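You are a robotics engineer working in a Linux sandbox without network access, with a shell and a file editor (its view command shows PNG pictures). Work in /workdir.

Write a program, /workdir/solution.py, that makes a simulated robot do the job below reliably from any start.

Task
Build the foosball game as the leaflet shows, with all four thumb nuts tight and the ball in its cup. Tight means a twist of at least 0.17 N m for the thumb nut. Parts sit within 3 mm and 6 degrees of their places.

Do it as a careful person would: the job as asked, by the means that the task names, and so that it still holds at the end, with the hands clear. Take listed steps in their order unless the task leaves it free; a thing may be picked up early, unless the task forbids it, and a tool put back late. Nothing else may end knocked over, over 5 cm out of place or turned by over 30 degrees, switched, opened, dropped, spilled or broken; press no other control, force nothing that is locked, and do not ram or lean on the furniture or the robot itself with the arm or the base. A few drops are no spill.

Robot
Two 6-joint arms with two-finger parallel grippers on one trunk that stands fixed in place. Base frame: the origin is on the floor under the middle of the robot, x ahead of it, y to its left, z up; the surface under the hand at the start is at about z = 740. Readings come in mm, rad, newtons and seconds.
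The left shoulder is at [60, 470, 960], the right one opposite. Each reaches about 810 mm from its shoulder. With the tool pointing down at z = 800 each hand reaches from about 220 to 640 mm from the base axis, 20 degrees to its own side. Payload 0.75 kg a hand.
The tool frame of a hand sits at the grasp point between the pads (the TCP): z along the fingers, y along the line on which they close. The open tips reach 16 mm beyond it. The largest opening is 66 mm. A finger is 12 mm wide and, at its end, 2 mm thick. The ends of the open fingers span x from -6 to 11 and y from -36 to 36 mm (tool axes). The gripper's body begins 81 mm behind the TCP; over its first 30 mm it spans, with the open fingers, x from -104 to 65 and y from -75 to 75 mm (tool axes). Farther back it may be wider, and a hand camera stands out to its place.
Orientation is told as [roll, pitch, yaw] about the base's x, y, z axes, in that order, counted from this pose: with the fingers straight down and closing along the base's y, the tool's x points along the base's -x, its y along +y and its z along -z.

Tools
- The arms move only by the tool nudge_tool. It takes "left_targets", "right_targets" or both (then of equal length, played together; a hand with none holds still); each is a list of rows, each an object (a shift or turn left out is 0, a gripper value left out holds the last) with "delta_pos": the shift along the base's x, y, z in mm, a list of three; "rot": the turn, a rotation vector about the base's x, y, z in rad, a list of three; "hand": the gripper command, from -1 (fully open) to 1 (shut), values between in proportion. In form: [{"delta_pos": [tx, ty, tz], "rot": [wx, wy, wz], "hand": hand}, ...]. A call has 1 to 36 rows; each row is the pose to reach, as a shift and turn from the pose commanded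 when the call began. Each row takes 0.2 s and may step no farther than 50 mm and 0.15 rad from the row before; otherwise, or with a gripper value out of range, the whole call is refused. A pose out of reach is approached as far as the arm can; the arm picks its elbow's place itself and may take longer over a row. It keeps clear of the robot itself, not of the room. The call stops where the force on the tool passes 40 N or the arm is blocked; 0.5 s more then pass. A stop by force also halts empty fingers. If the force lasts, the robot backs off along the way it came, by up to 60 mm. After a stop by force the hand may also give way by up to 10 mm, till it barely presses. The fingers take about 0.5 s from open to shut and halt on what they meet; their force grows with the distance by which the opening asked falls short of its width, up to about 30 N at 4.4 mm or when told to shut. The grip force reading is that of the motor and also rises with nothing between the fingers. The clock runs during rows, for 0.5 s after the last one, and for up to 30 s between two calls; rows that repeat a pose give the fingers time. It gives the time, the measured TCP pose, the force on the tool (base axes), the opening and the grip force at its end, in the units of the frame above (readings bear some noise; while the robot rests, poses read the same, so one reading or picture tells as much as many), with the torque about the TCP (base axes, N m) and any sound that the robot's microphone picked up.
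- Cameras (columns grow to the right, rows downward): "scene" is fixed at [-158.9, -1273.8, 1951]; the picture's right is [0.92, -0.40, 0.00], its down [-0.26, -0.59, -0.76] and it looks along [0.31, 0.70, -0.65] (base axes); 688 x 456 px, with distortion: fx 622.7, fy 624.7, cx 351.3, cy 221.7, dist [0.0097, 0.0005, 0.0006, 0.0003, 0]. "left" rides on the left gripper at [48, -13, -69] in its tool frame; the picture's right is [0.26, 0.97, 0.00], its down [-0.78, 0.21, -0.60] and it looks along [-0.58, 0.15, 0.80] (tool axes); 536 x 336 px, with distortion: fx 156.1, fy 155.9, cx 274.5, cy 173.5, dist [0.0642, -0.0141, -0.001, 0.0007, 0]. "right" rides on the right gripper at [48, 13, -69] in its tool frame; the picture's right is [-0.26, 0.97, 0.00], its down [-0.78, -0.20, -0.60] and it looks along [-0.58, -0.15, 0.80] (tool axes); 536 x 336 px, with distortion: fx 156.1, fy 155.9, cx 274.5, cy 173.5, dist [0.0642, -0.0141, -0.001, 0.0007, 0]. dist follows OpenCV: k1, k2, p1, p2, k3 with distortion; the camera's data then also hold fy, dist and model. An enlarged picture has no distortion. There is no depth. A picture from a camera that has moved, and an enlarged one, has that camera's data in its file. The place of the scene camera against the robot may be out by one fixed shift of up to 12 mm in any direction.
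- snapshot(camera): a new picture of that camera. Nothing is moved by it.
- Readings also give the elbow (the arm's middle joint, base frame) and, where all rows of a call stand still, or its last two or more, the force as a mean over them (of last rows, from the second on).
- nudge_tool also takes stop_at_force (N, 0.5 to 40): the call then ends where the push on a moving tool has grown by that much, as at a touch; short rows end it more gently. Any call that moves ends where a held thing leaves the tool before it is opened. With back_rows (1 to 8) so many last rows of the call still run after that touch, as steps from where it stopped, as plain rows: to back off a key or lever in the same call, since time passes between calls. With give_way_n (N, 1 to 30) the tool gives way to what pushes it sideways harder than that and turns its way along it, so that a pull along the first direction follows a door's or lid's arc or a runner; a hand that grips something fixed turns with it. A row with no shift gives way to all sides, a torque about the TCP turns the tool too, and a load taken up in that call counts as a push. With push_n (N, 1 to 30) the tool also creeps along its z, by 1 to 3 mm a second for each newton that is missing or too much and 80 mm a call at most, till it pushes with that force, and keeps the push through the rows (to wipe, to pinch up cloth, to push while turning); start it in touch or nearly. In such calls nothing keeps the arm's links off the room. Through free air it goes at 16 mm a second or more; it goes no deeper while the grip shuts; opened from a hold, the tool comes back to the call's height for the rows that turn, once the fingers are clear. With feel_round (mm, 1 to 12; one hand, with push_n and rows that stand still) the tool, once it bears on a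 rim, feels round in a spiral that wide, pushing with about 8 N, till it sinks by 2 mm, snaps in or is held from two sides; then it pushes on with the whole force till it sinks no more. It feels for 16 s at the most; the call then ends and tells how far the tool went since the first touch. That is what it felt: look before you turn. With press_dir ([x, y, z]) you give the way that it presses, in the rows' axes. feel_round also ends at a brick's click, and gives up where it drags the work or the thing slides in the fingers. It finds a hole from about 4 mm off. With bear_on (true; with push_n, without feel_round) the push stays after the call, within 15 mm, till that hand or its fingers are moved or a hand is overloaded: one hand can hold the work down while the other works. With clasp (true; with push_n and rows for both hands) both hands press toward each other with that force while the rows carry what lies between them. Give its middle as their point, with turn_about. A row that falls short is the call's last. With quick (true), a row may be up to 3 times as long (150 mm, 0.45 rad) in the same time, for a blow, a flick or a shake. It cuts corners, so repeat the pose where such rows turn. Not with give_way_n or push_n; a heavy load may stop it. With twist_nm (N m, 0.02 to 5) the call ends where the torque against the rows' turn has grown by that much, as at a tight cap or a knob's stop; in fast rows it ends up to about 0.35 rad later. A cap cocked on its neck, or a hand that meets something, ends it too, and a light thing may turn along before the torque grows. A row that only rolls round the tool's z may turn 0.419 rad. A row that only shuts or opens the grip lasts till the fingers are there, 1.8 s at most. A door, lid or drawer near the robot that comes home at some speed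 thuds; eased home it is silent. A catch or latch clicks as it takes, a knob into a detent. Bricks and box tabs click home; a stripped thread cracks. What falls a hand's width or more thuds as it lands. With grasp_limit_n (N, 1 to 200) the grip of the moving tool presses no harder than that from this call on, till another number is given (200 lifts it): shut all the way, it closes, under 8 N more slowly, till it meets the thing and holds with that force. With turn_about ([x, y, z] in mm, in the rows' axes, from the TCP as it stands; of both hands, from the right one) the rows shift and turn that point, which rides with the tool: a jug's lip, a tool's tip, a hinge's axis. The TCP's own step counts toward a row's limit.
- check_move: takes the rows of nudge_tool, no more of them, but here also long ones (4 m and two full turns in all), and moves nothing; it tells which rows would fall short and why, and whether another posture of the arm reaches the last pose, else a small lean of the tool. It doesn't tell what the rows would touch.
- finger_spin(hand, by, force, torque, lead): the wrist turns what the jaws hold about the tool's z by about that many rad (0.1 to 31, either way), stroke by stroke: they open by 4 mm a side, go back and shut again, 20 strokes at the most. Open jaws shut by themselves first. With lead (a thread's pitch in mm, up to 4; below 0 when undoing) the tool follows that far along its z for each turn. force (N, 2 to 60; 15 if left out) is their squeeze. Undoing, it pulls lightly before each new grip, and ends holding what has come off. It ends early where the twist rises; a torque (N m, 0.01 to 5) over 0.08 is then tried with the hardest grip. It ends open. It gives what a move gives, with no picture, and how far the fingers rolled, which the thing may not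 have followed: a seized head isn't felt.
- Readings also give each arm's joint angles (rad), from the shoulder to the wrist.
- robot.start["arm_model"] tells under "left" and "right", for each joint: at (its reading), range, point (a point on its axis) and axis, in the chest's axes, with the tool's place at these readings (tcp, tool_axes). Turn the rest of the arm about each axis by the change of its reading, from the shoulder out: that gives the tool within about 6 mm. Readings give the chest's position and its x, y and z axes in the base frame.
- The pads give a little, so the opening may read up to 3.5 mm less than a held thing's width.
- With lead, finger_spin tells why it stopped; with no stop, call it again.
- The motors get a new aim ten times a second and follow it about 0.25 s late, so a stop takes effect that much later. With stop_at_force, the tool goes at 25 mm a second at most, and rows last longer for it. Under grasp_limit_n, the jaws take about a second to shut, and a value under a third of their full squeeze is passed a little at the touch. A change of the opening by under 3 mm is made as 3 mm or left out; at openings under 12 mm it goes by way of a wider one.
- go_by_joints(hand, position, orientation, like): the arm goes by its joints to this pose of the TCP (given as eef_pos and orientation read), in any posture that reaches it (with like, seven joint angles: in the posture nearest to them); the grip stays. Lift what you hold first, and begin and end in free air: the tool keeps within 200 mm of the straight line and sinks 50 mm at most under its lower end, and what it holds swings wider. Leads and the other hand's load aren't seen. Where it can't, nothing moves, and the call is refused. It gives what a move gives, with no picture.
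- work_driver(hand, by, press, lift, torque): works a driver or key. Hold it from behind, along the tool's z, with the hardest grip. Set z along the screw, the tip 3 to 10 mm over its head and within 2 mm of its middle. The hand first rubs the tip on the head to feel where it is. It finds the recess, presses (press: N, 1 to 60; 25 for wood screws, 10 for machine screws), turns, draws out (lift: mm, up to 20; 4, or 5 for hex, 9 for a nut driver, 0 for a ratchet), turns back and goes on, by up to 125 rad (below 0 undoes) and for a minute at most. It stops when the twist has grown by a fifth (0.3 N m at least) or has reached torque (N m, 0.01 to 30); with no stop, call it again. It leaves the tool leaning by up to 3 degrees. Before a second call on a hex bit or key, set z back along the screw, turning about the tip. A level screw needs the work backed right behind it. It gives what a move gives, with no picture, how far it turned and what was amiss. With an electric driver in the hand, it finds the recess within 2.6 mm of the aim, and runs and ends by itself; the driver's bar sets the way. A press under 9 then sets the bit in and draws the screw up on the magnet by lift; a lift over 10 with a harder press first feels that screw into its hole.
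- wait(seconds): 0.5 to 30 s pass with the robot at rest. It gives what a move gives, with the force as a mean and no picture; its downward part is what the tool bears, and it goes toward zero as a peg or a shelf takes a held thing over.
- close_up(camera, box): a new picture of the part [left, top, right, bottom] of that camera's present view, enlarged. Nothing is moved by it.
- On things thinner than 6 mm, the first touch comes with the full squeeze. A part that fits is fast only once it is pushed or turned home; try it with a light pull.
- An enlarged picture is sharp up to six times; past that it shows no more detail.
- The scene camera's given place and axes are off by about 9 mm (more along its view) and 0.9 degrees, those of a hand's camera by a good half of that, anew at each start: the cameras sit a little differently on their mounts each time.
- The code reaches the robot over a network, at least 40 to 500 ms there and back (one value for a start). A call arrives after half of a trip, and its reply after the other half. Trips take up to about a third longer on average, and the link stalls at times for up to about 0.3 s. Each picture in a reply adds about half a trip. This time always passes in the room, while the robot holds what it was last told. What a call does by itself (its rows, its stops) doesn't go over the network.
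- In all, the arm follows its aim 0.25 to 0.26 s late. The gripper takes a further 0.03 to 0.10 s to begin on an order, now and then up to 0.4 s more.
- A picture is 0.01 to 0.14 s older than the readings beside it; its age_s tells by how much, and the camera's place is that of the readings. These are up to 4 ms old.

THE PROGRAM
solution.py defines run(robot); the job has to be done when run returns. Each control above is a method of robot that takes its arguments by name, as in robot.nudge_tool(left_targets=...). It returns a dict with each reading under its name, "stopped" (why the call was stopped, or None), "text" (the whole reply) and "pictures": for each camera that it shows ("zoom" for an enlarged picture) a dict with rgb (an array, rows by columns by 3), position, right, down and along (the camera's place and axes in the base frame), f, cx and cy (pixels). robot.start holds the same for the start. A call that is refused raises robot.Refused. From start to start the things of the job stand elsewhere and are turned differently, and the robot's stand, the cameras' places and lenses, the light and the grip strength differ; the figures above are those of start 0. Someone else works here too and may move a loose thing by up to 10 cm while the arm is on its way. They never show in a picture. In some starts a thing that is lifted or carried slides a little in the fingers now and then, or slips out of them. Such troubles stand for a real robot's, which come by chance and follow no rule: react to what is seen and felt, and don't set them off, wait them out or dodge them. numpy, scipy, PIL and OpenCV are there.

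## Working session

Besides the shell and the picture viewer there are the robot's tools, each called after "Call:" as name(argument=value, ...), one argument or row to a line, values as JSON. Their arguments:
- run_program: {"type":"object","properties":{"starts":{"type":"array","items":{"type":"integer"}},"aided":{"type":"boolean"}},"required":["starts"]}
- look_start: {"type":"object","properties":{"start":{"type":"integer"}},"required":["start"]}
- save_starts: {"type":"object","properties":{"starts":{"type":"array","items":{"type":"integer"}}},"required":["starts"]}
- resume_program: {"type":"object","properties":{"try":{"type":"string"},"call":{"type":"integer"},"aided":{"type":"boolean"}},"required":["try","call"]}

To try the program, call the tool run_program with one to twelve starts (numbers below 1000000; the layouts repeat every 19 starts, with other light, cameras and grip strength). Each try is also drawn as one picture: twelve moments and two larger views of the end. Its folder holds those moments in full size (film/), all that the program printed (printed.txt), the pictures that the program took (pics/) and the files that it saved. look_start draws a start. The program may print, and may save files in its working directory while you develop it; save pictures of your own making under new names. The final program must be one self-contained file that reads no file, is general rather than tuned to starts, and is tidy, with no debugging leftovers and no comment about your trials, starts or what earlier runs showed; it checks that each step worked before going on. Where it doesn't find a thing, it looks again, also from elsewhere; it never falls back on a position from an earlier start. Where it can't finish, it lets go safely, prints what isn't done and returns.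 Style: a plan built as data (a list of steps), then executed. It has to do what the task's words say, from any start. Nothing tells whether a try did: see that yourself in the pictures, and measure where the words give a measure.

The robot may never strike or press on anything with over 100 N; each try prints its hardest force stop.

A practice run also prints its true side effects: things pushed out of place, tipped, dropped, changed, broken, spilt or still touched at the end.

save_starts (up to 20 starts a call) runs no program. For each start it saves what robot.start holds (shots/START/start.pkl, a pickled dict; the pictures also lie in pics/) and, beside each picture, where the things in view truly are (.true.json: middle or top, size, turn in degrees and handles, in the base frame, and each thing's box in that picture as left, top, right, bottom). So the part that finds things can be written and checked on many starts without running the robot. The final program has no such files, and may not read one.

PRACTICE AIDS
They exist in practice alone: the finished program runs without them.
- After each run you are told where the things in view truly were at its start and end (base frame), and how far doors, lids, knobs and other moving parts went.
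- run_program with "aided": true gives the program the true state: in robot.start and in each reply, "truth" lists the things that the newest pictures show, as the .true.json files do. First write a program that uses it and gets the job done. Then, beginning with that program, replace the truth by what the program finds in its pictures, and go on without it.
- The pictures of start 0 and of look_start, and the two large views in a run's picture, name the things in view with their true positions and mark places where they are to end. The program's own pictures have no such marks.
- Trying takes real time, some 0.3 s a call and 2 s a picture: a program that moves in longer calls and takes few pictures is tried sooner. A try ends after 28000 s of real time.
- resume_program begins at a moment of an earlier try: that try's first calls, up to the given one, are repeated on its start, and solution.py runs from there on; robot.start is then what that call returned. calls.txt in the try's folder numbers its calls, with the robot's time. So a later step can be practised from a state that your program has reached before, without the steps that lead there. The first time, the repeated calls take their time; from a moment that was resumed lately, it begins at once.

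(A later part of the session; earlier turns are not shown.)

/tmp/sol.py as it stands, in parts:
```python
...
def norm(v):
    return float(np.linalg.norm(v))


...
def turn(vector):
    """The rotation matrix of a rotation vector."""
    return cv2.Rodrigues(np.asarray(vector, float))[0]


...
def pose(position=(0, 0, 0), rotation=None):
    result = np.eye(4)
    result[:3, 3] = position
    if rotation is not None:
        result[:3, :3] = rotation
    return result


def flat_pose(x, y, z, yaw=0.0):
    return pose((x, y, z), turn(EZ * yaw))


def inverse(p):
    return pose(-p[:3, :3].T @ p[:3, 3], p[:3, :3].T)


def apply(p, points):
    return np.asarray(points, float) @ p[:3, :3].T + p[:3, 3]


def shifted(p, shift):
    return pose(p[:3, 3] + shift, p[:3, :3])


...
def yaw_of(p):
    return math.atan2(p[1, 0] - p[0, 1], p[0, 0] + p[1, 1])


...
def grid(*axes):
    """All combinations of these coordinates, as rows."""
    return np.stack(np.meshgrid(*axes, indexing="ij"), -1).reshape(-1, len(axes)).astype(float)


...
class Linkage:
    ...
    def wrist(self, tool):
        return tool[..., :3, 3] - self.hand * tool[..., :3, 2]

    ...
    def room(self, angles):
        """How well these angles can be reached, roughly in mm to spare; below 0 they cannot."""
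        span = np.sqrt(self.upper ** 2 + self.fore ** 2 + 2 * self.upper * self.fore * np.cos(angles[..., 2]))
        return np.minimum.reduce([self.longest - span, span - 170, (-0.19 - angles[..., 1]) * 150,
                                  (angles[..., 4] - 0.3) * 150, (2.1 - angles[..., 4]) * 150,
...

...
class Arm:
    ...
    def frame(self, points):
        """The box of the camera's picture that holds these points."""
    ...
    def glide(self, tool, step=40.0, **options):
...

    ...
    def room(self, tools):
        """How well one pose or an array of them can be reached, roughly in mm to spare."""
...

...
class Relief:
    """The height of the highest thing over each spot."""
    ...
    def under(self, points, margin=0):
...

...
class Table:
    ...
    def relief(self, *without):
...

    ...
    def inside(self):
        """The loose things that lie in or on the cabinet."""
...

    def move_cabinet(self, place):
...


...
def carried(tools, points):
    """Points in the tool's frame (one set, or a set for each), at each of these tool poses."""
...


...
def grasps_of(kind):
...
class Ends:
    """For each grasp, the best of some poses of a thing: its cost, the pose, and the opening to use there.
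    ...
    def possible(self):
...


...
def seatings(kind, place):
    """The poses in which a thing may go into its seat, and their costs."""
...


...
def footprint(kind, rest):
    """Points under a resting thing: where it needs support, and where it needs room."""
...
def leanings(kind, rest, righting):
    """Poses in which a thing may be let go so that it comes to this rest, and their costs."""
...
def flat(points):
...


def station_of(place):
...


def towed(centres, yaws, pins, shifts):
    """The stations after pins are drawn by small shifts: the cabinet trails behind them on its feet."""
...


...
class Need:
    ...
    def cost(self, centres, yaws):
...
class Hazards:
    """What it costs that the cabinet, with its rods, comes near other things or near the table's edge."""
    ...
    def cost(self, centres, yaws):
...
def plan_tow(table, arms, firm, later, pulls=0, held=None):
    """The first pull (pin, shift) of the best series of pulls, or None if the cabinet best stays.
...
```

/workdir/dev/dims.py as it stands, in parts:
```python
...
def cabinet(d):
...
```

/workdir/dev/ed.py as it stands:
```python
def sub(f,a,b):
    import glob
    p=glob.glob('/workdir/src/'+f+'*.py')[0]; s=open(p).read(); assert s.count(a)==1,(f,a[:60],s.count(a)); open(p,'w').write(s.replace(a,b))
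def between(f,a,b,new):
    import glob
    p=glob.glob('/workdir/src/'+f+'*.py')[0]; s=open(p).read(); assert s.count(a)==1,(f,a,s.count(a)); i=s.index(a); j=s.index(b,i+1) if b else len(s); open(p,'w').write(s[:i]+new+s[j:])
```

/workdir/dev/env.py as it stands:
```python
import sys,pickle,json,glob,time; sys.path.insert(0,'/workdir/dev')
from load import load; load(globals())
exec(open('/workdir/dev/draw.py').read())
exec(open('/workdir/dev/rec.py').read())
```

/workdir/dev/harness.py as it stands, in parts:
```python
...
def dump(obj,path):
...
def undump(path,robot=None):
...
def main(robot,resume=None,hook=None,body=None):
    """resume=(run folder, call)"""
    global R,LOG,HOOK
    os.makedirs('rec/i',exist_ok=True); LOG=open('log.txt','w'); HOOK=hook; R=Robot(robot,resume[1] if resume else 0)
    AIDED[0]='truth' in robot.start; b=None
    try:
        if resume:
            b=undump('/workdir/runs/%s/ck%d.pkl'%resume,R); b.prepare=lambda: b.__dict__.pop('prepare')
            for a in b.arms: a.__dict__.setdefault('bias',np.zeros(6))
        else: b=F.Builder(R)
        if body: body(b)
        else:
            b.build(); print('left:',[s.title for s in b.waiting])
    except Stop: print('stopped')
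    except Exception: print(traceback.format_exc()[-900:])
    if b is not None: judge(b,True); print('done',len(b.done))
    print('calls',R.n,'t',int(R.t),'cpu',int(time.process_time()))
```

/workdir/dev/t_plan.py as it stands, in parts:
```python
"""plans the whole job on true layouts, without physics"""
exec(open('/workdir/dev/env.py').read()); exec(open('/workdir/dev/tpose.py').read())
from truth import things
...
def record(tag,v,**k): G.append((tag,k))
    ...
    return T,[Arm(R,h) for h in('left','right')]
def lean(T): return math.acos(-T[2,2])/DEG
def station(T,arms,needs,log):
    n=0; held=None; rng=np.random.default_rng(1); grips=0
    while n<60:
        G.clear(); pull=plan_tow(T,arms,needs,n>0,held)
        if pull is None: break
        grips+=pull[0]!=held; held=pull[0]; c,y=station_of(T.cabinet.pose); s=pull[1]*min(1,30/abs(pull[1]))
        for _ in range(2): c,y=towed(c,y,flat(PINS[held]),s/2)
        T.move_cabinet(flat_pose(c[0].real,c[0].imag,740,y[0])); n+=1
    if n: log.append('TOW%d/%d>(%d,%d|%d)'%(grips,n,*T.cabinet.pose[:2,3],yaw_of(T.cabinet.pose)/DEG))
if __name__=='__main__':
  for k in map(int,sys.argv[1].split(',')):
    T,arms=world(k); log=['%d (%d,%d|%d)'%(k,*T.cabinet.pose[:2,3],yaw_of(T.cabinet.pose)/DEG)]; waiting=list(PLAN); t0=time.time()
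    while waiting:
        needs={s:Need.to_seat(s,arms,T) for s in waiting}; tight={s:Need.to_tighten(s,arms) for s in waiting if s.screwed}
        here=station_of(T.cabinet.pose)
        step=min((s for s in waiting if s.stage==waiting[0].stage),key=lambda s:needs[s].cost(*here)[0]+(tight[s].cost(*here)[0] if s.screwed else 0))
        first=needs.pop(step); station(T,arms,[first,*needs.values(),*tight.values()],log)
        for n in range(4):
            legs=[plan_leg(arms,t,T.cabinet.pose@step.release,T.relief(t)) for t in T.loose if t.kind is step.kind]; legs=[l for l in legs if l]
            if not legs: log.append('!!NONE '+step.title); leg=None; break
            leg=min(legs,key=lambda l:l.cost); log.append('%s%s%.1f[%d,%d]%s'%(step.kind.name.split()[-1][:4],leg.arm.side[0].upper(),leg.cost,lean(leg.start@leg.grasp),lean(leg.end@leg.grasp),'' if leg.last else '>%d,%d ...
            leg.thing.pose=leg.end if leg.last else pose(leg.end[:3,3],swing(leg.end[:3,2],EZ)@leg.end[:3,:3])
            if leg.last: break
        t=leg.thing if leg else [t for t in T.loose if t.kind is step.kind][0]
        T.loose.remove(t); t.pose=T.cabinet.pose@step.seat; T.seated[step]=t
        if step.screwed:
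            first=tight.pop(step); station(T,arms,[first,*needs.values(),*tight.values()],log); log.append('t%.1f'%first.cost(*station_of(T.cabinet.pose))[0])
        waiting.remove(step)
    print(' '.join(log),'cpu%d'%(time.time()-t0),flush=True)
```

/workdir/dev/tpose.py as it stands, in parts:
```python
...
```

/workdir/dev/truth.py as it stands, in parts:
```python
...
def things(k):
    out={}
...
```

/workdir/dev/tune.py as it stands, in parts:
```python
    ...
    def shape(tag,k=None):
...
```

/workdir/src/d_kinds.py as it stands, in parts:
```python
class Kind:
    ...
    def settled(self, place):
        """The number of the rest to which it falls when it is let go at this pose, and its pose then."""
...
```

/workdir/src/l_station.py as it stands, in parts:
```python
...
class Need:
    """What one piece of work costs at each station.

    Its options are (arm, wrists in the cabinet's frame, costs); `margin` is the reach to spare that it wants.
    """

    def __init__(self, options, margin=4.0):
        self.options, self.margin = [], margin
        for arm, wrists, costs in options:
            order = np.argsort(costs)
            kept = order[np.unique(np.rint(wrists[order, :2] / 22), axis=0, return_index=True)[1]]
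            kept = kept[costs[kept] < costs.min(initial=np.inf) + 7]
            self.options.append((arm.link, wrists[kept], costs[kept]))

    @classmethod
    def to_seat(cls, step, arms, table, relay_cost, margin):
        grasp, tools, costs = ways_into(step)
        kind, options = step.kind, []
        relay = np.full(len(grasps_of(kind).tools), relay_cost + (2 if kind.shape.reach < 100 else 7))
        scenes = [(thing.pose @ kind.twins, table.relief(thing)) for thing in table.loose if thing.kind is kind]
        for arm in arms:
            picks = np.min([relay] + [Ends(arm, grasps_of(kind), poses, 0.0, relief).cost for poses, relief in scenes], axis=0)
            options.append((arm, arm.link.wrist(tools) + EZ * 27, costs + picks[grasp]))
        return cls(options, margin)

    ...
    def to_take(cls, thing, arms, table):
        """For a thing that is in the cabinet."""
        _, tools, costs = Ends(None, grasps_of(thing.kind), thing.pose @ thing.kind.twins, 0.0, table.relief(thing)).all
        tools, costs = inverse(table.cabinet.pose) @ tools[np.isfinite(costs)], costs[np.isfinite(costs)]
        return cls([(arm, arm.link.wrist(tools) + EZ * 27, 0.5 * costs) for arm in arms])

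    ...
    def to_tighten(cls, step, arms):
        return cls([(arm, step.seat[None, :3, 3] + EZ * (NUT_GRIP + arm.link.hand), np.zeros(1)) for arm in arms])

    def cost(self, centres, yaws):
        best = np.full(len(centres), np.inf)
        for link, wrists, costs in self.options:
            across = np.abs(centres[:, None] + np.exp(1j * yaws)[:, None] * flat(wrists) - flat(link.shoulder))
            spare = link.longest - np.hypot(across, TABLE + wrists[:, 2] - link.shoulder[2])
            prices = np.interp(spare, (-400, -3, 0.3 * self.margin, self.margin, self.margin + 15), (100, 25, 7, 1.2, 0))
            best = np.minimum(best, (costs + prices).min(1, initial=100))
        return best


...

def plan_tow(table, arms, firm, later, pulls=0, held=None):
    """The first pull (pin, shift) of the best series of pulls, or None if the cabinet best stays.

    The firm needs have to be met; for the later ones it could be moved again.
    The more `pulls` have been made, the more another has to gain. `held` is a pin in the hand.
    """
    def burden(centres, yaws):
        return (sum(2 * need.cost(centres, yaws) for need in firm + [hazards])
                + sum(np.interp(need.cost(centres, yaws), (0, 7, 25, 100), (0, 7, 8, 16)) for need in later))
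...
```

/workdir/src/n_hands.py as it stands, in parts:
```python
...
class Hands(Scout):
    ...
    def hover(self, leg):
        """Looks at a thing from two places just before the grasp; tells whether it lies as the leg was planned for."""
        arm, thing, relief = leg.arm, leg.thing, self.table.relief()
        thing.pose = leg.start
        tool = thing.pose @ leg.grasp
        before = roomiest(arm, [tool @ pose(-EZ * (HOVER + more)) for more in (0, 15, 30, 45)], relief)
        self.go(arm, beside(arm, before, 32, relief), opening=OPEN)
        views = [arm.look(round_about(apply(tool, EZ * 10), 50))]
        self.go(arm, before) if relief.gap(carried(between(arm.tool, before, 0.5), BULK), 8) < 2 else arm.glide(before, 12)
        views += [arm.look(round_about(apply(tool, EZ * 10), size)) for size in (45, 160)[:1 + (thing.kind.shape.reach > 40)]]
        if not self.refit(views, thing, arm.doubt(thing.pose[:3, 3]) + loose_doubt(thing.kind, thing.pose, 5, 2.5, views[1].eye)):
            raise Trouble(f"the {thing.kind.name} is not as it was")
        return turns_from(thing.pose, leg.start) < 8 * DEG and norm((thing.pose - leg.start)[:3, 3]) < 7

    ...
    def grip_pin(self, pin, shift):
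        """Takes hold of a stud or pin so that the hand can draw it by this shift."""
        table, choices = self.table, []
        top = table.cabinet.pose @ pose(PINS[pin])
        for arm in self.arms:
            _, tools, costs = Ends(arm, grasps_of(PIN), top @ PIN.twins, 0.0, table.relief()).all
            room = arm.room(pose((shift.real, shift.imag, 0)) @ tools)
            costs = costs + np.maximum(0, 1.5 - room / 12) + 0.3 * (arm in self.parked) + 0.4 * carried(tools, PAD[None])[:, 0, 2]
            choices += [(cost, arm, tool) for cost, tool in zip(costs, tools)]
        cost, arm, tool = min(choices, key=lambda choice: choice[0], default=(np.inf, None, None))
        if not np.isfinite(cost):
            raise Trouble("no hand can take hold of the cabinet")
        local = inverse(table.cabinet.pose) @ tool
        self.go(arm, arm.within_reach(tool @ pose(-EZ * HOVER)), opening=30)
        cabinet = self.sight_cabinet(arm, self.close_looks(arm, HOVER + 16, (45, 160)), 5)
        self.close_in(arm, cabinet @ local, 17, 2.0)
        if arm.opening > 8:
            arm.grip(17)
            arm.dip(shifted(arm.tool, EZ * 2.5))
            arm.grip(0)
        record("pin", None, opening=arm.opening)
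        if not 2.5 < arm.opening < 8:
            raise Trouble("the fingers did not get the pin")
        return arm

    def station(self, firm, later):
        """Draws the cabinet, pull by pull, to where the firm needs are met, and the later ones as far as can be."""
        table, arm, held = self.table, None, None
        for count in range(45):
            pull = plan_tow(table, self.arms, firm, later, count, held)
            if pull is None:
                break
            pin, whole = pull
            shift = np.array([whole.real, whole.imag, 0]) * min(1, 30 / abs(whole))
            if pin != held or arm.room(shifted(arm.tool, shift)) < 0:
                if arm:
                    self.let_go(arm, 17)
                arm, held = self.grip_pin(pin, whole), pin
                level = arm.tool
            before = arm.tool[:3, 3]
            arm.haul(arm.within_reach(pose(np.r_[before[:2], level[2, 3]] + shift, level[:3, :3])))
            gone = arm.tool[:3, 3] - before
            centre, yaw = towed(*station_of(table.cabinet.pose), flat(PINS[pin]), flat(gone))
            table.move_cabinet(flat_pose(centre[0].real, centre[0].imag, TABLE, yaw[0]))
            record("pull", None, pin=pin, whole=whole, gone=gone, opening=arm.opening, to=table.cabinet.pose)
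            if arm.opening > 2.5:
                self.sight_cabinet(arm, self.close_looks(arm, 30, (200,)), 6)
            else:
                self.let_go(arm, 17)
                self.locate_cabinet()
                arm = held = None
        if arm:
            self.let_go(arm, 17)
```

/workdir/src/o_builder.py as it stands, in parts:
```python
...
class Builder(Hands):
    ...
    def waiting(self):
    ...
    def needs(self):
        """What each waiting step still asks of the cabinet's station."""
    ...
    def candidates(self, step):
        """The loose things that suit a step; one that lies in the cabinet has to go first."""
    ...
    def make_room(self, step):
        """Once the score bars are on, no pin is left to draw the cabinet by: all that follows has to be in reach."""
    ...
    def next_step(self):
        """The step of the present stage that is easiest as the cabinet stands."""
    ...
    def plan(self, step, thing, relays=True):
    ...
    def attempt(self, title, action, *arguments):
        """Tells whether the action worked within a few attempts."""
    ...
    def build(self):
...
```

```bash
cd /workdir; python3 - <<'E'
import sys; sys.path.insert(0,'/workdir/dev')
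from ed import *
sub('n_','''        self.go(arm, before) if relief.gap(carried(between(arm.tool, before, 0.5), BULK), 8) < 2 else arm.glide(before, 12)
''','''        self.go(arm, before)
''')
s=open('/workdir/dev/harness.py').read()
s=s.replace("            for a in b.arms: a.__dict__.setdefault('bias',np.zeros(6))\n","            b.__dict__.setdefault('tries',dict.fromkeys(F.PLAN,0))\n")
open('/workdir/dev/harness.py','w').write(s)
old=open('/workdir/dev/t_plan.py').read()
world=old[old.index('KIND={'):old.index('def lean(')]
open('/workdir/dev/t_plan.py','w').write('''"""plans the whole job without physics: t_plan.py k,k (true layout) or RUN/ckN"""
import sys,pickle,time,glob; sys.path.insert(0,'/workdir/dev')
import harness as H
F=H.F; globals().update({k:v for k,v in F.__dict__.items() if not k.startswith('__')}); F.record=lambda *a,**k:None
from truth import things
'''+world+'''
def lean(T): return math.acos(-T[2,2])/DEG
OUT=[]
F.print=lambda t: OUT.append('!!'+t[-44:])
class Mock(Builder):
    def prepare(s): pass
    def inspect(s,t): pass
    def survey(s,k): pass
    def hover(s,l): return True
    def free_hands(s): pass
    def withdraw(s): pass
    def locate_cabinet(s): pass
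    def take(s,leg):
        s.leg=leg
        OUT.append('%s%s%.0f[%d,%d r%d]%s'%(leg.thing.kind.name.split()[-1][:3],leg.arm.side[0].upper(),leg.cost,lean(leg.start@leg.grasp),lean(leg.end@leg.grasp),leg.arm.room(leg.end@leg.grasp),'' if leg.last else '>%d,%d,%d'%tuple(leg.end[:3,3]-EZ*740)))
    def insert(s,step,end): s.leg.thing.pose=s.table.cabinet.pose@step.seat
    def set_down(s,place,o):
        k=s.leg.thing.kind; r,p=k.settled(place); low=apply(p,k.shape.corners)[:,2].min(); g=s.table.relief(s.leg.thing).under(p[:3,3]); s.leg.thing.pose=shifted(p,EZ*(g-low))
    def is_seated(s,step,t,arm=None): s.table.loose.remove(t); s.table.seated[step]=t; return True
    def tighten(s,step):
        over=pose(s.table.seated[step].pose[:3,3]+EZ*(NUT_GRIP+7),DOWN); r=max(a.link.longest-norm(a.link.wrist(over)-a.link.shoulder) for a in s.arms)
        if r<4: OUT.append('!tight%d'%r)
    def centre(s,step):
        rod=s.table.seated[step]; c=min(Ends(a,grasps_of(rod.kind),rod.pose[None],0.0,s.table.relief(rod),margin=8.0).cost.min() for a in s.arms)
        if c>4: OUT.append('!centre%.0f'%c)
    def station(s,firm,later):
        T=s.table; held=None; grips=0; n=0
        while n<45:
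            pull=plan_tow(T,s.arms,firm,later,n,held)
            if pull is None: break
            grips+=pull[0]!=held; held=pull[0]; c,y=station_of(T.cabinet.pose); d=pull[1]*min(1,30/abs(pull[1]))
            for _ in range(2): c,y=towed(c,y,flat(PINS[held]),d/2)
            T.move_cabinet(flat_pose(c[0].real,c[0].imag,740,y[0])); n+=1
        if n: OUT.append('TOW%d/%d>(%d,%d|%d)'%(grips,n,*T.cabinet.pose[:2,3],yaw_of(T.cabinet.pose)/DEG))
def mock(k):
    if '/' in k:
        b=H.undump('/workdir/runs/%s.pkl'%k); b.__class__=Mock; b.__dict__.setdefault('tries',dict.fromkeys(PLAN,0))
    else:
        b=Mock.__new__(Mock); b.table,b.arms=world(int(k)); b.parked=set(); b.load=None; b.done=[]; b.failed_grasps=[]; b.tries=dict.fromkeys(PLAN,0); b.relay_costs=dict.fromkeys(PLAN,RELAY_COST)
    return b
if __name__=='__main__':
  for k in sys.argv[1].split(','):
    b=mock(k); OUT[:]=['%s (%d,%d|%d)'%(k,*b.table.cabinet.pose[:2,3],yaw_of(b.table.cabinet.pose)/DEG)]; t0=time.time()
    b.build(); print(' '.join(OUT),'left',len(b.waiting),'%ds'%(time.time()-t0),flush=True)
''')
E
for s in 0 2 6 8 9 12; do ls runs/038_start$s/ck*.pkl | sed 's/.*ck//; s/.pkl//' | sort -n | head -1 | sed "s/^/038_start$s\/ck/"; done | tr '\n' ',' | sed 's/,$//' > /tmp/cks; cat /tmp/cks; echo
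export OMP_NUM_THREADS=1 OPENBLAS_NUM_THREADS=1
(timeout 560 python3 dev/t_plan.py $(cat /tmp/cks) > /tmp/p1.txt 2>&1 &) ; timeout 560 python3 dev/t_plan.py 1,3,4,10 > /tmp/p2.txt 2>&1; sleep 5; cat /tmp/p1.txt /tmp/p2.txt
```

```text
038_start0/ck87,038_start2/ck62,038_start6/ck87,038_start8/ck87,038_start9/ck87,038_start12/ck88
038_start0/ck87 (445,-21|-179) TOW1/4>(368,9|-170) goaR1[8,9 r74] TOW3/5>(363,0|164) goaR1[17,18 r28] rodL0[1,0 r64] rodL1[9,17 r26] rodL0[1,0 r73] rodL0[9,8 r25] raiR1[3,0 r91] TOW2/5>(365,-8|-169) raiR2[19,18 r30] TOW2/6>(361,-120|-176) nutR0[5,8 r85] nutR0[6,8 r40] nutR1[6,8 r94] nutR2[23,27 r92] !! hand can bring a blue score bar to its seat !! hand can bring a blue score bar to its seat !! hand can bring a blue score bar to its seat !! hand can bring a blue score bar to its seat !! hand can bring a blue score bar to its seat !! hand can bring a blue score bar to its seat !! hand can bring a blue score bar to its seat left 3 61s
038_start2/ck62 (458,15|175) TOW1/4>(373,30|158) goaR1[8,9 r30] goaR2[17,18 r24] rodL0[0,0 r74] rodL1[5,14 r25] rodL0[7,0 r88] rodL0[10,8 r30] raiR1[0,0 r76] TOW5/18>(359,51|-100) raiR1[2,0 r34] nutR0[1,8 r67] nutR0[1,8 r43] nutR1[10,26 r33] nutR4[5,0 r54]>333,-14,28 nutL0[0,0 r54] barR1[7,0 r99] !!o hand can bring a red score bar to its seat !!o hand can bring a red score bar to its seat !!o hand can bring a red score bar to its seat !!o hand can bring a red score bar to its seat !!o hand can bring a red score bar to its seat !!o hand can bring a red score bar to its seat !!o hand can bring a red score bar to its seat left 2 77s
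038_start6/ck87 (436,66|7) TOW2/5>(365,13|-19) goaR1[1,0 r36] goaR1[14,18 r26] rodL0[2,0 r84] rodL0[8,8 r27] rodL0[0,0 r70] rodL1[10,17 r31] raiR1[2,0 r86] TOW2/5>(359,6|3) raiR3[27,26 r14] nutR0[2,0 r106] nutR1[15,8 r66] nutR1[12,26 r71] nutR3[30,36 r25] TOW1/3>(370,-36|-10) barR1[9,8 r26] !!o hand can bring a red score bar to its seat !!o hand can bring a red score bar to its seat !!o hand can bring a red score bar to its seat !!o hand can bring a red score bar to its seat !!o hand can bring a red score bar to its seat !!o hand can bring a red score bar to its seat !!o hand can bring a red score bar to its seat left 2 64s
038_start8/ck87 (463,-68|-95) TOW1/6>(379,-77|-64) goaR1[7,8 r93] goaR10[42,42 r57]>361,-7,33 goaL0[0,0 r84] rodL0[4,0 r63] rodL2[16,30 r31] rodL1[0,14 r47] TOW2/5>(348,-27|-90) rodL2[23,31 r23] raiR1[3,0 r94] raiR1[6,0 r34] nutR0[7,9 r50] nutR2[29,18 r89] !!e: no hand can bring a thumb nut to its seat !!e: no hand can bring a thumb nut to its seat !!e: no hand can bring a thumb nut to its seat !!e: no hand can bring a thumb nut to its seat !!e: no hand can bring a thumb nut to its seat !!e: no hand can bring a thumb nut to its seat !!e: no hand can bring a thumb nut to its seat left 5 61s
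1 (469,14|-16) TOW2/4>(398,26|-12) goaR0[0,0 r26] TOW5/15>(355,43|-87) goaR0[0,0 r88] rodL0[0,0 r92] rodL0[0,0 r52] rodL0[0,0 r77] rodL1[0,14 r22] raiR1[0,0 r58] TOW1/2>(348,6|-93) raiR1[8,8 r39] nutR0[0,0 r102] nutR0[0,0 r44] nutR0[8,8 r25] nutR7[23,24 r26]>256,-287,5 nutR2[22,26 r28] barR1[0,0 r101] !!o hand can bring a red score bar to its seat !!o hand can bring a red score bar to its seat TOW1/45>(371,71|-93) !!o hand can bring a red score bar to its seat TOW1/45>(404,10|-99) !!o hand can bring a red score bar to its seat TOW2/12>(376,14|-66) barR5[36,36 r28] balR1[8,8 r88] left 0 152s
3 (468,-50|7) TOW2/5>(391,-24|0) goaR0[0,0 r33] goaR4[36,36 r15] rodL0[0,0 r28] rodL1[8,17 r27] rodL0[0,0 r31] rodL1[9,17 r27] raiR1[0,0 r90] raiR2[26,26 r23] nutR0[0,0 r78] nutR0[0,0 r42] nutR0[8,8 r32] nutR2[26,26 r23] barR0[0,0 r36] barR3[26,26 r21] balR3[18,18 r67] left 0 47s
4 (479,-65|170) TOW2/6>(388,-28|179) goaR0[0,0 r87] goaR7[0,0 r74]>445,-399,8 goaR4[26,27 r12] rodL0[0,0 r29] rodL1[9,17 r25] rodL0[0,0 r26] rodL1[8,17 r25] raiR1[0,0 r93] raiR2[18,18 r19] nutR0[0,0 r48] nutR0[0,0 r110] nutR0[8,9 r35] nutR2[26,27 r27] barR0[0,0 r89] barR2[27,27 r26] balR5[0,0 r65]>319,-35,37 balL2[8,9 r80] left 0 55s
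10 (547,-65|-88) TOW2/8>(378,-29|-89) goaR0[0,0 r91] goaR4[0,0 r25]>347,21,28 goaL0[0,0 r90] rodL0[0,0 r79] rodL1[0,14 r26] rodL0[0,0 r24] rodL2[17,31 r27] raiR1[0,0 r48] raiR1[8,8 r37] nutR0[0,0 r111] nutR0[0,0 r40] nutR0[0,0 r28] nutR7[14,42 r63]>571,-525,5 nutR1[20,27 r31] barR0[0,0 r86] !!o hand can bring a red score bar to its seat !!o hand can bring a red score bar to its seat !!o hand can bring a red score bar to its seat TOW1/2>(387,-86|-85) barR14[18,18 r28] balR1[8,8 r79] left 0 73s
```

```bash
cd /workdir; export OMP_NUM_THREADS=1 OPENBLAS_NUM_THREADS=1; cat > /tmp/t2.py <<'E'
import sys; sys.path.insert(0,'/workdir/dev')
from t_plan import *
for k in ('038_start0/ck87','038_start2/ck62','038_start6/ck87','038_start8/ck87'):
    b=mock(k); T=b.table
    for t in T.loose:
        if t.kind in BARS.values() or t.kind is NUT:
            out=[]
            for cr in (F.cramped, lambda tools: np.zeros(len(tools),bool)):
                old=F.cramped; F.cramped=cr
                e=Ends(b.arms[1],grasps_of(t.kind),t.pose@t.kind.twins,0.0,T.relief(t)); out.append('%.1f/%d'%(e.cost.min(),e.possible.sum())); F.cramped=old
            if t.pose[0,3]<310: print(k[4:11],t.kind.name,H.fmt(t.pose),out)
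E
python3 /tmp/t2.py; cat runs/039_start2/printed.txt | cut -c1-200 | head -20;  cat runs/040_start2/printed.txt | cut -c1-200 | head -30; grep -n "stopped\|reply" runs/038_start2/log.txt | grep -v "None\|twist\|torque" | cut -c1-220 | head
```

```text
start0/ thumb nut (270.9,-398.4,748.9|-20 t3) ['0.0/36', '0.0/36']
start0/ thumb nut (306.6,-450.7,740.7|8 t4) ['0.8/36', '0.8/36']
start2/ thumb nut (280.6,-390.3,742.0|8 t8) ['0.0/32', '0.0/32']
start2/ thumb nut (272.0,-258.1,747.6|15 t5) ['0.0/18', '0.0/18']
start2/ thumb nut (263.2,-326.8,748.5|13 t10) ['0.0/28', '0.0/28']
start6/ thumb nut (272.2,-348.4,745.2|5 t3) ['0.0/6', '0.0/10']
start6/ thumb nut (292.3,-285.8,747.5|-143 t24) ['0.3/14', '0.3/14']
start8/ thumb nut (261.7,-405.9,736.2|112 t7) ['inf/0', 'inf/0']
start8/ thumb nut (268.8,-503.8,745.5|-7 t3) ['0.0/36', '0.0/36']
dict_keys(['stopped', 'text', 'left hand would fall short', 'truth', 'pictures'])
left hand would fall short: row 1 (row 1: the arm would meet the robot's body; short by 4.0 mm and 0.0 rad; no clear posture reaches the last pose from here; it does with the tool turned by [-0.192, 0
every row is in reach
left hand would fall short: row 1 (row 1: the arm would meet the robot's body; short by 29.0 mm and 0.14 rad; no clear posture reaches the last pose from here; it does with the tool turned by [-0.14, 
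left hand would fall short: row 1 (row 1: the arm would meet the robot's body; short by 25.0 mm and 0.175 rad; no clear posture reaches the last pose from here; it does with the tool turned by [-0.14,
80 759 -1 0 [216, 236, 236, 240, 205, 240, 240]
80 759 0.5 0 [216, 236, 236, 240, 205, 240, 240]
80 800 -1 0 [202, 223, 230, 226, 195, 230, 230]
80 840 -1 0 [178, 144, 212, 209, 185, 209, 212]
200 759 -1 0 [216, 236, 236, 240, 205, 240, 240]
80 759 -1 20 [195, 216, 219, 219, 188, 219, 219]
80 759 -1 -20 [315, 267, 278, 267, 267, 271, 274]
80 880 -1 0 [123, 123, 123, 123, 123, 123, 123]
```

```bash
cd /workdir; export OMP_NUM_THREADS=1 OPENBLAS_NUM_THREADS=1; cat > /tmp/t2.py <<'E'
import sys; sys.path.insert(0,'/workdir/dev')
from t_plan import *
for k in ('038_start0/ck87','038_start2/ck62','038_start6/ck87','1','10'):
    b=mock(k); T=b.table
    for t in T.loose:
        if t.kind in BARS.values():
            out=[]
            for a in b.arms:
                e=Ends(a,grasps_of(t.kind),t.pose@t.kind.twins,0.0,T.relief(t)); out.append('%.1f/%d'%(e.cost.min(),e.possible.sum()))
            print(k[:11],t.kind.name,H.fmt(t.pose),out)
    print([(f.kind.name,H.fmt(f.pose)) for f in T.fixtures])
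E
python3 /tmp/t2.py
```

```text
038_start0/ red score bar (440.4,-374.0,750.8|-90 t8) ['inf/0', '3.4/82']
038_start0/ blue score bar (486.7,-374.1,749.9|-90 t6) ['inf/0', '0.0/90']
[('leaflet', '(653.0,-59.3,742.4|-4 t0)'), ('rack', '(391.4,305.7,738.3|1 t1)'), ('tray', '(398.2,-331.5,740.4|0 t1)')]
038_start2/ blue score bar (485.5,-313.6,748.1|-96 t7) ['inf/0', '0.1/10']
038_start2/ red score bar (440.5,-308.4,746.7|85 t9) ['inf/0', 'inf/0']
[('leaflet', '(656.0,45.4,742.5|0 t0)'), ('rack', '(395.7,357.7,739.4|11 t1)'), ('tray', '(400.8,-261.9,741.1|-6 t0)')]
038_start6/ blue score bar (528.2,-350.2,748.6|-12 t5) ['inf/0', '0.0/62']
038_start6/ red score bar (444.8,-322.8,746.4|91 t9) ['inf/0', 'inf/0']
[('leaflet', '(652.7,55.8,741.7|-3 t0)'), ('rack', '(377.7,349.2,738.5|-5 t1)'), ('tray', '(399.1,-281.0,740.6|0 t0)')]
1 red score bar (492.0,-323.0,748.0|90 t0) ['inf/0', '0.4/80']
1 blue score bar (538.0,-323.0,748.0|90 t0) ['inf/0', '0.0/80']
[('tray', '(448.0,-279.0,740.0|0 t0)'), ('rack', '(466.0,358.0,740.0|-1 t0)'), ('leaflet', '(680.0,38.0,740.0|1 t0)')]
10 red score bar (478.0,-502.0,740.0|179 t0) ['inf/0', '11.3/40']
10 blue score bar (562.0,-408.0,748.0|-6 t0) ['inf/0', '0.0/58']
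[('tray', '(500.0,-379.0,740.0|0 t0)'), ('rack', '(491.0,254.0,740.0|-3 t0)'), ('leaflet', '(757.0,-143.0,740.0|-2 t0)')]
```

```bash
cd /workdir; export OMP_NUM_THREADS=1 OPENBLAS_NUM_THREADS=1; python3 - <<'E'
s=open('/workdir/dev/t_plan.py').read()
s=s.replace("b.__dict__.setdefault('tries',dict.fromkeys(PLAN,0))\n","""b.__dict__.setdefault('tries',dict.fromkeys(PLAN,0))
        base=Relief([f.body for f in b.table.fixtures])
        for t in b.table.loose:
            if 'rod' not in t.kind.name and t.kind is not BALL and t not in b.table.inside():
                p=t.kind.settled(t.pose)[1]; c=apply(p,t.kind.shape.corners); t.pose=shifted(p,EZ*(min(np.median(base.under(c)),748 if t.kind is not RAIL else 756)-c[:,2].min()))
""")
open('/workdir/dev/t_plan.py','w').write(s)
E
cat > /tmp/t2.py <<'E'
import sys; sys.path.insert(0,'/workdir/dev')
from t_plan import *
b=mock('1'); T=b.table
while len(b.done)<13:
    step=b.next_step(); b.attempt(step.title,b.carry_out,step)
print(OUT[-3:],H.fmt(T.cabinet.pose)); H.dump(b,'/workdir/runs/m1.pkl')
step=b.next_step(); b.tries[step]=1; needs=b.needs(); here=station_of(T.cabinet.pose)
print(step.title,[(s.title,[n.cost(*here) for n in v]) for s,v in needs.items()],Hazards(T).cost(*here))
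thing=b.candidates(step)[0]; leg=b.plan(step,thing); print(leg and (leg.cost,leg.last,leg.arm.side))
for a in b.arms:
    e=Ends(a,grasps_of(thing.kind),*seatings(thing.kind,T.cabinet.pose@step.release),T.relief(thing),margin=10); print(a.side,e.cost.min(),e.possible.sum())
F.record=lambda tag,v,**k: print(tag,k) if tag=='tow' else None
b.make_room(step)
E
python3 /tmp/t2.py
```

```text
['nutR7[23,24 r26]>256,-287,5', 'nutR2[22,26 r28]', 'barR1[0,0 r101]'] (348.2,6.7,740.0|-94 t0)Traceback (most recent call last):
  File "/tmp/t2.py", line 6, in <module>
    print(OUT[-3:],H.fmt(T.cabinet.pose)); H.dump(b,'/workdir/runs/m1.pkl')
                                           ~~~~~~^^^^^^^^^^^^^^^^^^^^^^^^^^
  File "/workdir/dev/harness.py", line 32, in dump
    P(open(path,'wb')).dump(obj)
    ~~~~~~~~~~~~~~~~~~~~~~~^^^^^
AttributeError: Can't get local object 'world.<locals>.R'
```

```bash
cd /workdir; export OMP_NUM_THREADS=1 OPENBLAS_NUM_THREADS=1; rm -f runs/m1.pkl; sed -i "s/; H.dump(b,'\/workdir\/runs\/m1.pkl')//" /tmp/t2.py; python3 /tmp/t2.py 2>&1 | cut -c1-260 | tail -20
```

```text
['nutR7[23,24 r26]>256,-287,5', 'nutR2[22,26 r28]', 'barR1[0,0 r101]'] (348.2,6.7,740.0|-94 t0)
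red score bar [('red score bar', [array([5.])]), ('ball in its cup', [array([1.98])])] [0.25]
None
left 0.0 180
right inf 0
```

```bash
cd /workdir; export OMP_NUM_THREADS=1 OPENBLAS_NUM_THREADS=1; cat > /tmp/e3.py <<'E'
import sys; sys.path.insert(0,'/workdir/dev')
from ed import *
sub('l_','''(2 if kind.shape.reach < 100 else 7))''','''(7 if kind.shape.slender else 2))''')
between('l_','''def plan_tow(''',None,'''def plan_tow(table, arms, firm, later, made, held, former):
    """The best series of pulls, each as (pin, heading, number of steps); it is empty if the cabinet best stays.

    The firm needs have to be met; for the later ones it could be moved again. The more pulls have been `made`,
    the more another has to gain. `held` is a pin in the hand. The rest of the `former` series stays in the race.
    """
    def burden(centres, yaws):
        return (sum(2 * need.cost(centres, yaws) for need in firm + [hazards])
                + sum(np.interp(need.cost(centres, yaws), (0, 7, 25, 100), (0, 7, 8, 16)) for need in later))

    hazards, tops = Hazards(table), apply(table.cabinet.pose, PINS)
    moves = grid(np.nonzero(table.relief().under(tops) < tops[:, 2] + 1)[0], np.arange(0, 360, 30)).astype(int)
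    centres, yaws = station_of(table.cabinet.pose)
    spent, series, seen = np.array([0.4 + 0.15 * made if made else 3.0]), np.zeros((1, 0, 3), int), {}
    best = burden(centres, yaws)[0] - 0.3, []
    for depth in range(10 if len(moves) else 0):
        pins, headings = np.tile(moves, (len(centres), 1)).T
        centres, yaws, spent, series = (np.repeat(v, len(moves), 0) for v in (centres, yaws, spent, series))
        spent, shifts = spent + (1.0 if depth else 1.0 * (pins != held)), TOW_STEP * np.exp(1j * headings * DEG)
        begin, reached = centres + flat(PINS[pins]) * np.exp(1j * yaws), []
        for count in range(1, 7):
            centres, yaws = towed(centres, yaws, flat(PINS[pins]), shifts)
            stretch = np.min([np.maximum(np.abs(begin - flat(arm.link.shoulder)),
                                         np.abs(begin + count * shifts - flat(arm.link.shoulder))) for arm in arms], axis=0)
            spent = spent + 0.1 + hazards.cost(centres, yaws) + np.where(stretch > TOW_REACH, 1e3, 0)
            reached.append((centres, yaws, spent, np.hstack([series, np.c_[pins, headings, 0 * pins + count][:, None]])))
        centres, yaws, spent, series = map(np.concatenate, zip(*reached))
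        cells = np.rint(np.c_[centres.real / 9, centres.imag / 9, yaws / (4 * DEG)]) @ (1, 1e3, 1e6)
        order = np.argsort(spent)
        order = order[spent[order] < min(best[0], 1e3)]
        loyal = np.nonzero((series == former[:depth + 1]).all((1, 2)))[0].tolist() if depth < len(former) else []
        kept = np.array(loyal + [k for k in order[np.unique(cells[order], return_index=True)[1]] if spent[k] < seen.get(cells[k], 1e3)], int)
        if not len(kept):
            break
        seen.update(zip(cells[kept], spent[kept]))
        totals = spent[kept] + burden(centres[kept], yaws[kept])
        if totals.min() < best[0]:
            best = totals.min(), series[kept[totals.argmin()]].tolist()
        totals[:len(loyal)] = 0
        kept = kept[np.argsort(totals)[:120]]
        centres, yaws, spent, series = centres[kept], yaws[kept], spent[kept], series[kept]
    record("series", None, total=best[0], series=best[1])
    return best[1]
''')
between('n_','''        table, arm, held = self.table, None, None''','''            if pin != held or''','''        table, arm, held, series = self.table, None, None, []
        for made in range(45):
            series = plan_tow(table, self.arms, firm, later, made, held, series)
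            if not series:
                break
            pin, heading, steps = series.pop(0)
            series = [[pin, heading, steps - 2]] * (steps > 2) + series
            way = turn(EZ * heading * DEG) @ EX * TOW_STEP
            shift = way * min(steps, 2)
''')
sub('n_','''self.grip_pin(pin, whole), pin''','''self.grip_pin(pin, way * steps), pin''')
sub('n_','''pose((shift.real, shift.imag, 0)) @ tools''','''pose(shift) @ tools''')
sub('n_','''pin=pin, whole=whole,''','''pin=pin, shift=shift,''')
s=open('/workdir/dev/t_plan.py').read()
s=s.replace("""grips=0; n=0
""","""grips=0; n=0; se=[]
""").replace("""            pull=plan_tow(T,s.arms,firm,later,n,held)
            if pull is None: break
""","""            se=plan_tow(T,s.arms,firm,later,n,held,se)
            if not se: break
            p,h,k=se.pop(0); se=[[p,h,k-2]]*(k>2)+se; pull=(p,15*k*np.exp(1j*h*DEG))
""")
open('/workdir/dev/t_plan.py','w').write(s)
E
python3 /tmp/e3.py
(timeout 570 python3 dev/t_plan.py $(cat /tmp/cks) > /tmp/p1.txt 2>&1 &) ; timeout 560 python3 dev/t_plan.py 1,3,4,10 > /tmp/p2.txt 2>&1; sleep 100; cat /tmp/p1.txt /tmp/p2.txt | sed 's/rodL[0-2]\[[^]]*\] //g; s/!![a-z: ]* can bring a/!!/g; s/ to its seat//g'
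```

```text
038_start0/ck87 (445,-21|-179) TOW2/4>(366,1|-178) goaR1[8,8 r71] TOW2/6>(357,11|153) goaR1[8,8 r28] raiR1[0,0 r85] TOW2/7>(365,-59|-176) raiR1[0,0 r28] nutR0[0,0 r48] nutR0[8,8 r67] nutR1[0,0 r104] nutR2[20,27 r44] barR6[36,36 r12] barR1[18,18 r27] balR5[7,8 r78]>305,-70,37 balL2[18,18 r69] left 0 72s
038_start2/ck62 (458,15|175) TOW1/4>(373,30|158) goaR1[9,9 r30] goaR2[18,18 r24] raiR1[0,0 r77] TOW6/19>(364,47|-108) raiR1[0,0 r24] TOW1/1>(351,32|-103) nutR0[0,0 r86] nutR0[0,0 r41] nutR1[18,18 r17] nutR3[27,26 r11] barR0[0,0 r105] !! red score bar !! red score bar !! red score bar !! red score bar !! red score bar !! red score bar !! red score bar left 2 94s
038_start6/ck87 (436,66|7) TOW1/5>(365,14|-16) goaR1[0,0 r45] goaR2[18,18 r21] raiR1[0,0 r87] TOW1/3>(359,-29|-1) raiR2[8,8 r17] nutR0[0,0 r107] nutR0[0,0 r73] nutR1[20,27 r55] nutR2[23,36 r27] !! red score bar !! red score bar !! red score bar !! red score bar !! red score bar !! red score bar !! red score bar left 3 39s
038_start8/ck87 (463,-68|-95) TOW1/6>(377,-70|-64) goaR0[0,0 r91] goaR9[44,45 r35]>319,-7,28 goaL0[0,0 r87] TOW1/2>(370,-28|-74) rodL3[23,31 r20] raiR1[0,0 r97] raiR2[8,8 r18] nutR0[0,0 r51] nutR0[8,8 r112] nutR1[20,27 r35] nutR2[29,18 r67] barR0[0,0 r97] barR3[27,26 r26] balR2[7,8 r87] left 0 44s
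Traceback (most recent call last):
  File "/workdir/dev/t_plan.py", line 73, in <module>
    b.build(); print(' '.join(OUT),'left',len(b.waiting),'%ds'%(time.time()-t0),flush=True)
    ~~~~~~~^^
  File "/workdir/src/o_builder.py", line 152, in build
    going = self.attempt(step.title, self.carry_out, step)
  File "/workdir/src/o_builder.py", line 131, in attempt
    action(*arguments)
    ~~~~~~^^^^^^^^^^^^
  File "/workdir/src/o_builder.py", line 97, in carry_out
    self.fetch(step)
    ~~~~~~~~~~^^^^^^
  File "/workdir/src/o_builder.py", line 86, in fetch
    self.take(leg)
    ~~~~~~~~~^^^^^
  File "/workdir/dev/t_plan.py", line 39, in take
    OUT.append('%s%s%.0f[%d,%d r%d]%s'%(leg.thing.kind.name.split()[-1][:3],leg.arm.side[0].upper(),leg.cost,lean(leg.start@leg.grasp),lean(leg.end@leg.grasp),leg.arm.room(leg.end@leg.grasp),'' if leg.last else '>%d,%d,%d'%tuple(leg.end[:3,3]-EZ*740)))
                                                                                                             ~~~~^^^^^^^^^^^^^^^^^^^^^
  File "/workdir/dev/t_plan.py", line 26, in lean
    def lean(T): return math.acos(-T[2,2])/DEG
                        ~~~~~~~~~^^^^^^^^^
ValueError: math domain error
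1 (469,14|-16) TOW2/4>(398,26|-12) goaR0[0,0 r26] TOW5/17>(350,39|-92) goaR0[0,0 r71] raiR1[0,0 r58] raiR2[18,18 r36] nutR0[0,0 r89] nutR0[9,8 r41] nutR1[18,18 r30] nutR7[30,15 r38]>256,-287,5 nutR7[11,21 r52]>333,49,31 nutL0[0,0 r69] barR1[0,0 r100] !! red score bar TOW8/18>(398,14|-57) barR3[26,26 r33] balR1[8,8 r59] left 0 121s
3 (468,-50|7) TOW2/4>(387,-37|0) goaR0[0,0 r88] goaR3[26,26 r10] raiR1[0,0 r96] raiR2[18,18 r27] nutR0[0,0 r111] nutR0[0,0 r57] nutR0[8,8 r28] nutR2[26,26 r27] !tight3 barR0[0,0 r36] barR2[26,26 r25] balR2[8,8 r82] left 0 41s
4 (479,-65|170) TOW2/6>(388,-28|179) goaR0[0,0 r87] goaR7[0,0 r74]>445,-399,8 goaR4[26,27 r12] raiR1[0,0 r93] raiR2[18,18 r19] nutR0[0,0 r48] nutR0[0,0 r110] nutR0[8,9 r35] nutR2[26,27 r27] barR0[0,0 r89] barR2[27,27 r26] balR5[0,0 r65]>319,-35,37 balL2[8,9 r80] left 0 52s
10 (547,-65|-88) TOW2/8>(378,-29|-89) goaR0[0,0 r91] goaR4[0,0 r25]>347,21,28 goaL0[0,0 r90] raiR1[0,0 r48] raiR1[8,8 r37] nutR0[0,0 r111] nutR0[0,0 r40] nutR0[0,0 r28] nutR7[14,42 r63]>571,-525,5 nutR1[20,27 r31] barR0[0,0 r86] !! red score bar !! red score bar TOW1/2>(387,-86|-85) barR13[18,18 r28] balR1[8,8 r79] left 0 70s
```

```bash
cd /workdir; export OMP_NUM_THREADS=1 OPENBLAS_NUM_THREADS=1; sed -i 's/math.acos(-T\[2,2\])/math.acos(min(1,-T[2,2]))/' dev/t_plan.py; cat > /tmp/t2.py <<'E'
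import sys; sys.path.insert(0,'/workdir/dev')
from t_plan import *
for k in ('038_start2/ck62','038_start6/ck87','10'):
    b=mock(k); T=b.table
    for t in T.loose:
        if t.kind in BARS.values():
            e=Ends(b.arms[1],grasps_of(t.kind),t.pose@t.kind.twins,0.0,T.relief(t))
            print(k[:11],t.kind.name,H.fmt(t.pose),'%.1f/%d'%(e.cost.min(),e.possible.sum()),'ground',np.unique(T.relief(t).under(apply(t.pose,t.kind.skin)).round()))
E
python3 /tmp/t2.py; python3 -c "
import sys; sys.path.insert(0,'/workdir/dev')
from truth import things
for k in (2,6,10): print([(t['name'],t['centre'],t['tilt']) for t in things(k) if 'bar' in t['name']])"
```

```text
038_start2/ blue score bar (485.5,-313.6,748.0|-96 t0) 0.0/50 ground [748. 749.]
038_start2/ red score bar (440.5,-308.4,748.0|84 t0) 0.0/50 ground [749.]
038_start6/ blue score bar (528.2,-350.2,747.9|-12 t0) 0.0/72 ground [740. 748.]
038_start6/ red score bar (444.8,-322.8,748.0|90 t0) 0.0/50 ground [748.]
10 red score bar (478.0,-502.0,740.0|179 t0) 11.3/40 ground [740.]
10 blue score bar (562.0,-408.0,748.0|-6 t0) 0.0/58 ground [748.]
[('red score bar', [435.0, -307.0, 760.0], 0), ('blue score bar', [481.0, -312.0, 760.0], 0)]
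[('red score bar', [442.0, -323.0, 760.0], 0), ('blue score bar', [526.0, -351.0, 760.0], 0)]
[('red score bar', [478.0, -502.0, 752.0], 0), ('blue score bar', [562.0, -408.0, 760.0], 0)]
```

```bash
cd /workdir; export OMP_NUM_THREADS=1 OPENBLAS_NUM_THREADS=1; cat > /tmp/e4.py <<'E'
import sys; sys.path.insert(0,'/workdir/dev')
from ed import *
sub('l_','''    Its options are (arm, wrists in the cabinet's frame, costs); `margin` is the reach to spare that it wants.
    """

    def __init__(self, options, margin=4.0):
        self.options, self.margin = [], margin
''','''    It is done at a point; its options are (arm, wrists, costs), all in the cabinet's frame.
    `margin` is the reach to spare that it wants.
    """

    def __init__(self, point, options, margin=4.0):
        self.point, self.options, self.margin = flat(point), [], margin
''')
sub('l_','''return cls(options, margin)''','''return cls(step.seat[:3, 3], options, margin)''')
sub('l_','''        tools, costs = inverse(table.cabinet.pose) @ tools[np.isfinite(costs)], costs[np.isfinite(costs)]
        return cls([(arm, arm.link.wrist(tools) + EZ * 27, 0.5 * costs) for arm in arms])''','''        local, good = inverse(table.cabinet.pose), np.isfinite(costs)
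        return cls(apply(local, thing.middle), [(arm, arm.link.wrist(local @ tools[good]) + EZ * 27, 0.5 * costs[good]) for arm in arms])''')
sub('l_','''        return cls([(arm, step.seat[None, :3, 3] + EZ * (NUT_GRIP + arm.link.hand), np.zeros(1)) for arm in arms])''','''        point = step.seat[:3, 3]
        return cls(point, [(arm, point[None] + EZ * (NUT_GRIP + arm.link.hand), np.zeros(1)) for arm in arms])''')
sub('l_','''.min(1, initial=100))
        return best''','''.min(1, initial=100))
        return best + np.interp((centres + np.exp(1j * yaws) * self.point).real - STAND_FRONT, (0, 58, 68), (40, 14, 0))''')
E
python3 /tmp/e4.py; cat > /tmp/t2.py <<'E'
import sys; sys.path.insert(0,'/workdir/dev')
from t_plan import *
b=mock('038_start2/ck62'); T=b.table
while len(b.done)<13:
    step=b.next_step(); b.attempt(step.title,b.carry_out,step)
b.__class__=Builder; b.leg=None; H.dump(b,'/workdir/runs/m2.pkl'); print(H.fmt(T.cabinet.pose),T.edge)
step=b.next_step(); thing=b.candidates(step)[0]; kind=thing.kind; G=grasps_of(kind); rel=T.relief(thing); L,R=b.arms
pick=Ends(R,G,thing.pose@kind.twins,0.0,rel); dropL=Ends(L,G,*seatings(kind,T.cabinet.pose@step.release),rel,margin=10)
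poses,costs=leanings(kind,0,False); res=[]
sup,room=footprint(kind,0); y0=yaw_of(T.cabinet.pose); t0=time.time(); n=0
for x in range(220,620,10):
  for y in range(-120,121,10):
    for a in range(0,180,15):
        f=flat_pose(x,y,0,y0+a*DEG); lv=rel.under(apply(f,sup)); ar=rel.under(apply(f,room),2)
        if np.ptp(lv)>1.5 or ar.max()>lv.max()+1.5 or ar.min()<735: continue
        f[2,3]=lv.max(); n+=1
        d=Ends(R,G,f@poses,costs,rel,pick.possible,STEEPEST,8.0)
        if d.cost.min()>8: continue
        ag=Ends(L,G,f@kind.twins,0.0,rel,dropL.possible)
        c=Leg(R,thing,pick,d,False,3+Leg(L,thing,ag,dropL,True).cost).cost
        if np.isfinite(c): res.append((round(c,1),x,y,a,int(f[2,3]-740)))
print(n,time.time()-t0,len(res),sorted(res)[:25])
E
python3 /tmp/t2.py | sed 's/np.float64//g'
```

```text
(383.3,-13.3,740.0|-22 t0) ((193.0), (1.1102230246251565e-16))
754 1.3324570655822754 0 []
```

```bash
cd /workdir; export OMP_NUM_THREADS=1 OPENBLAS_NUM_THREADS=1; python3 - <<'E'
s=open('/tmp/t2.py').read()
a=s.index("b=mock("); z=s.index("step=b.next_step(); thing")
s=s[:a]+"b=mock('m2'.join(['./',''])); T=b.table; print([s.title for s in b.waiting]); T.move_cabinet(flat_pose(351,32,740,-103*DEG))\n"+s[z:]
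s=s.replace("step=b.next_step(); thing","step=b.waiting[0]; thing").replace("poses,costs=lean","print(pick.cost.min(),dropL.cost.min(),dropL.possible.sum()); poses,costs=lean")
open('/tmp/t2.py','w').write(s)
E
python3 /tmp/t2.py | sed 's/np.float64//g'; (timeout 500 python3 dev/t_plan.py $(cat /tmp/cks | cut -d, -f1-3) > /tmp/p1.txt 2>&1 &) ; timeout 500 python3 dev/t_plan.py $(cat /tmp/cks | cut -d, -f4-6) > /tmp/p2.txt 2>&1; sleep 45; cat /tmp/p1.txt /tmp/p2.txt | sed 's/rodL[0-2]\[[^]]*\] //g; s/[a-z]*[LR][01]\[[^]]*\] /./g; s/!![a-z: ]* can bring a/!!/g; s/ to its seat//g'
```

```text
['blue score bar', 'ball in its cup']
1.8660593639263795e-15 0.9331199999999997 94
2436 3.898275375366211 0 []
038_start0/ck87 (445,-21|-179) TOW2/6>(382,33|155) .goaR2[17,18 r23] .TOW1/6>(383,-59|-171) ....nutR2[20,27 r44] .TOW2/6>(364,-119|178) .balR4[7,8 r18] left 0 58s
038_start2/ck62 (458,15|175) TOW2/7>(366,28|144) ...TOW6/22>(356,48|-105) ...TOW2/12>(399,34|-40) .TOW1/4>(383,-13|-21) ...balR3[17,18 r40] left 0 101s
038_start6/ck87 (436,66|7) TOW3/8>(375,27|-28) ...TOW2/5>(386,-28|-4) raiR3[18,18 r13] ...nutR2[23,36 r39] !tight3 .barR2[18,18 r21] balR2[8,8 r78] left 0 54s
038_start8/ck87 (463,-68|-95) TOW1/6>(377,-70|-64) .goaR9[44,45 r35]>319,-7,28 .TOW1/2>(370,-28|-74) rodL3[23,31 r20] .raiR2[8,8 r18] ...nutR2[29,18 r67] .barR3[27,26 r26] balR2[7,8 r87] left 0 51s
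038_start9/ck87 (599,-79|173) TOW8/23>(435,-23|-95) .goaR4[0,0 r32]>396,-21,28 .rodL3[27,34 r26] .raiR2[17,18 r25] ...TOW1/3>(435,43|-89) nutR6[29,18 r17]>417,49,28 ..TOW3/7>(466,-44|-76) barR4[36,36 r22] balR4[17,18 r64] left 0 128s
038_start12/ck88 (576,121|-10) TOW7/21>(422,155|89) .goaR4[0,0 r61]>361,-42,0 .raiR4[26,27 r14] raiR8[0,0 r75]>361,-154,0 raiL4[26,26 r84] .nutR4[0,0 r53]>368,-56,0 .nutR5[20,27 r53]>368,-56,0 .nutR4[0,0 r53]>368,-56,0 .!tight2 .TOW1/1>(427,184|91) !! blue score bar !! blue score bar !! blue score bar !! blue score bar !! blue score bar !! blue score bar !! blue score bar left 2 146s
```

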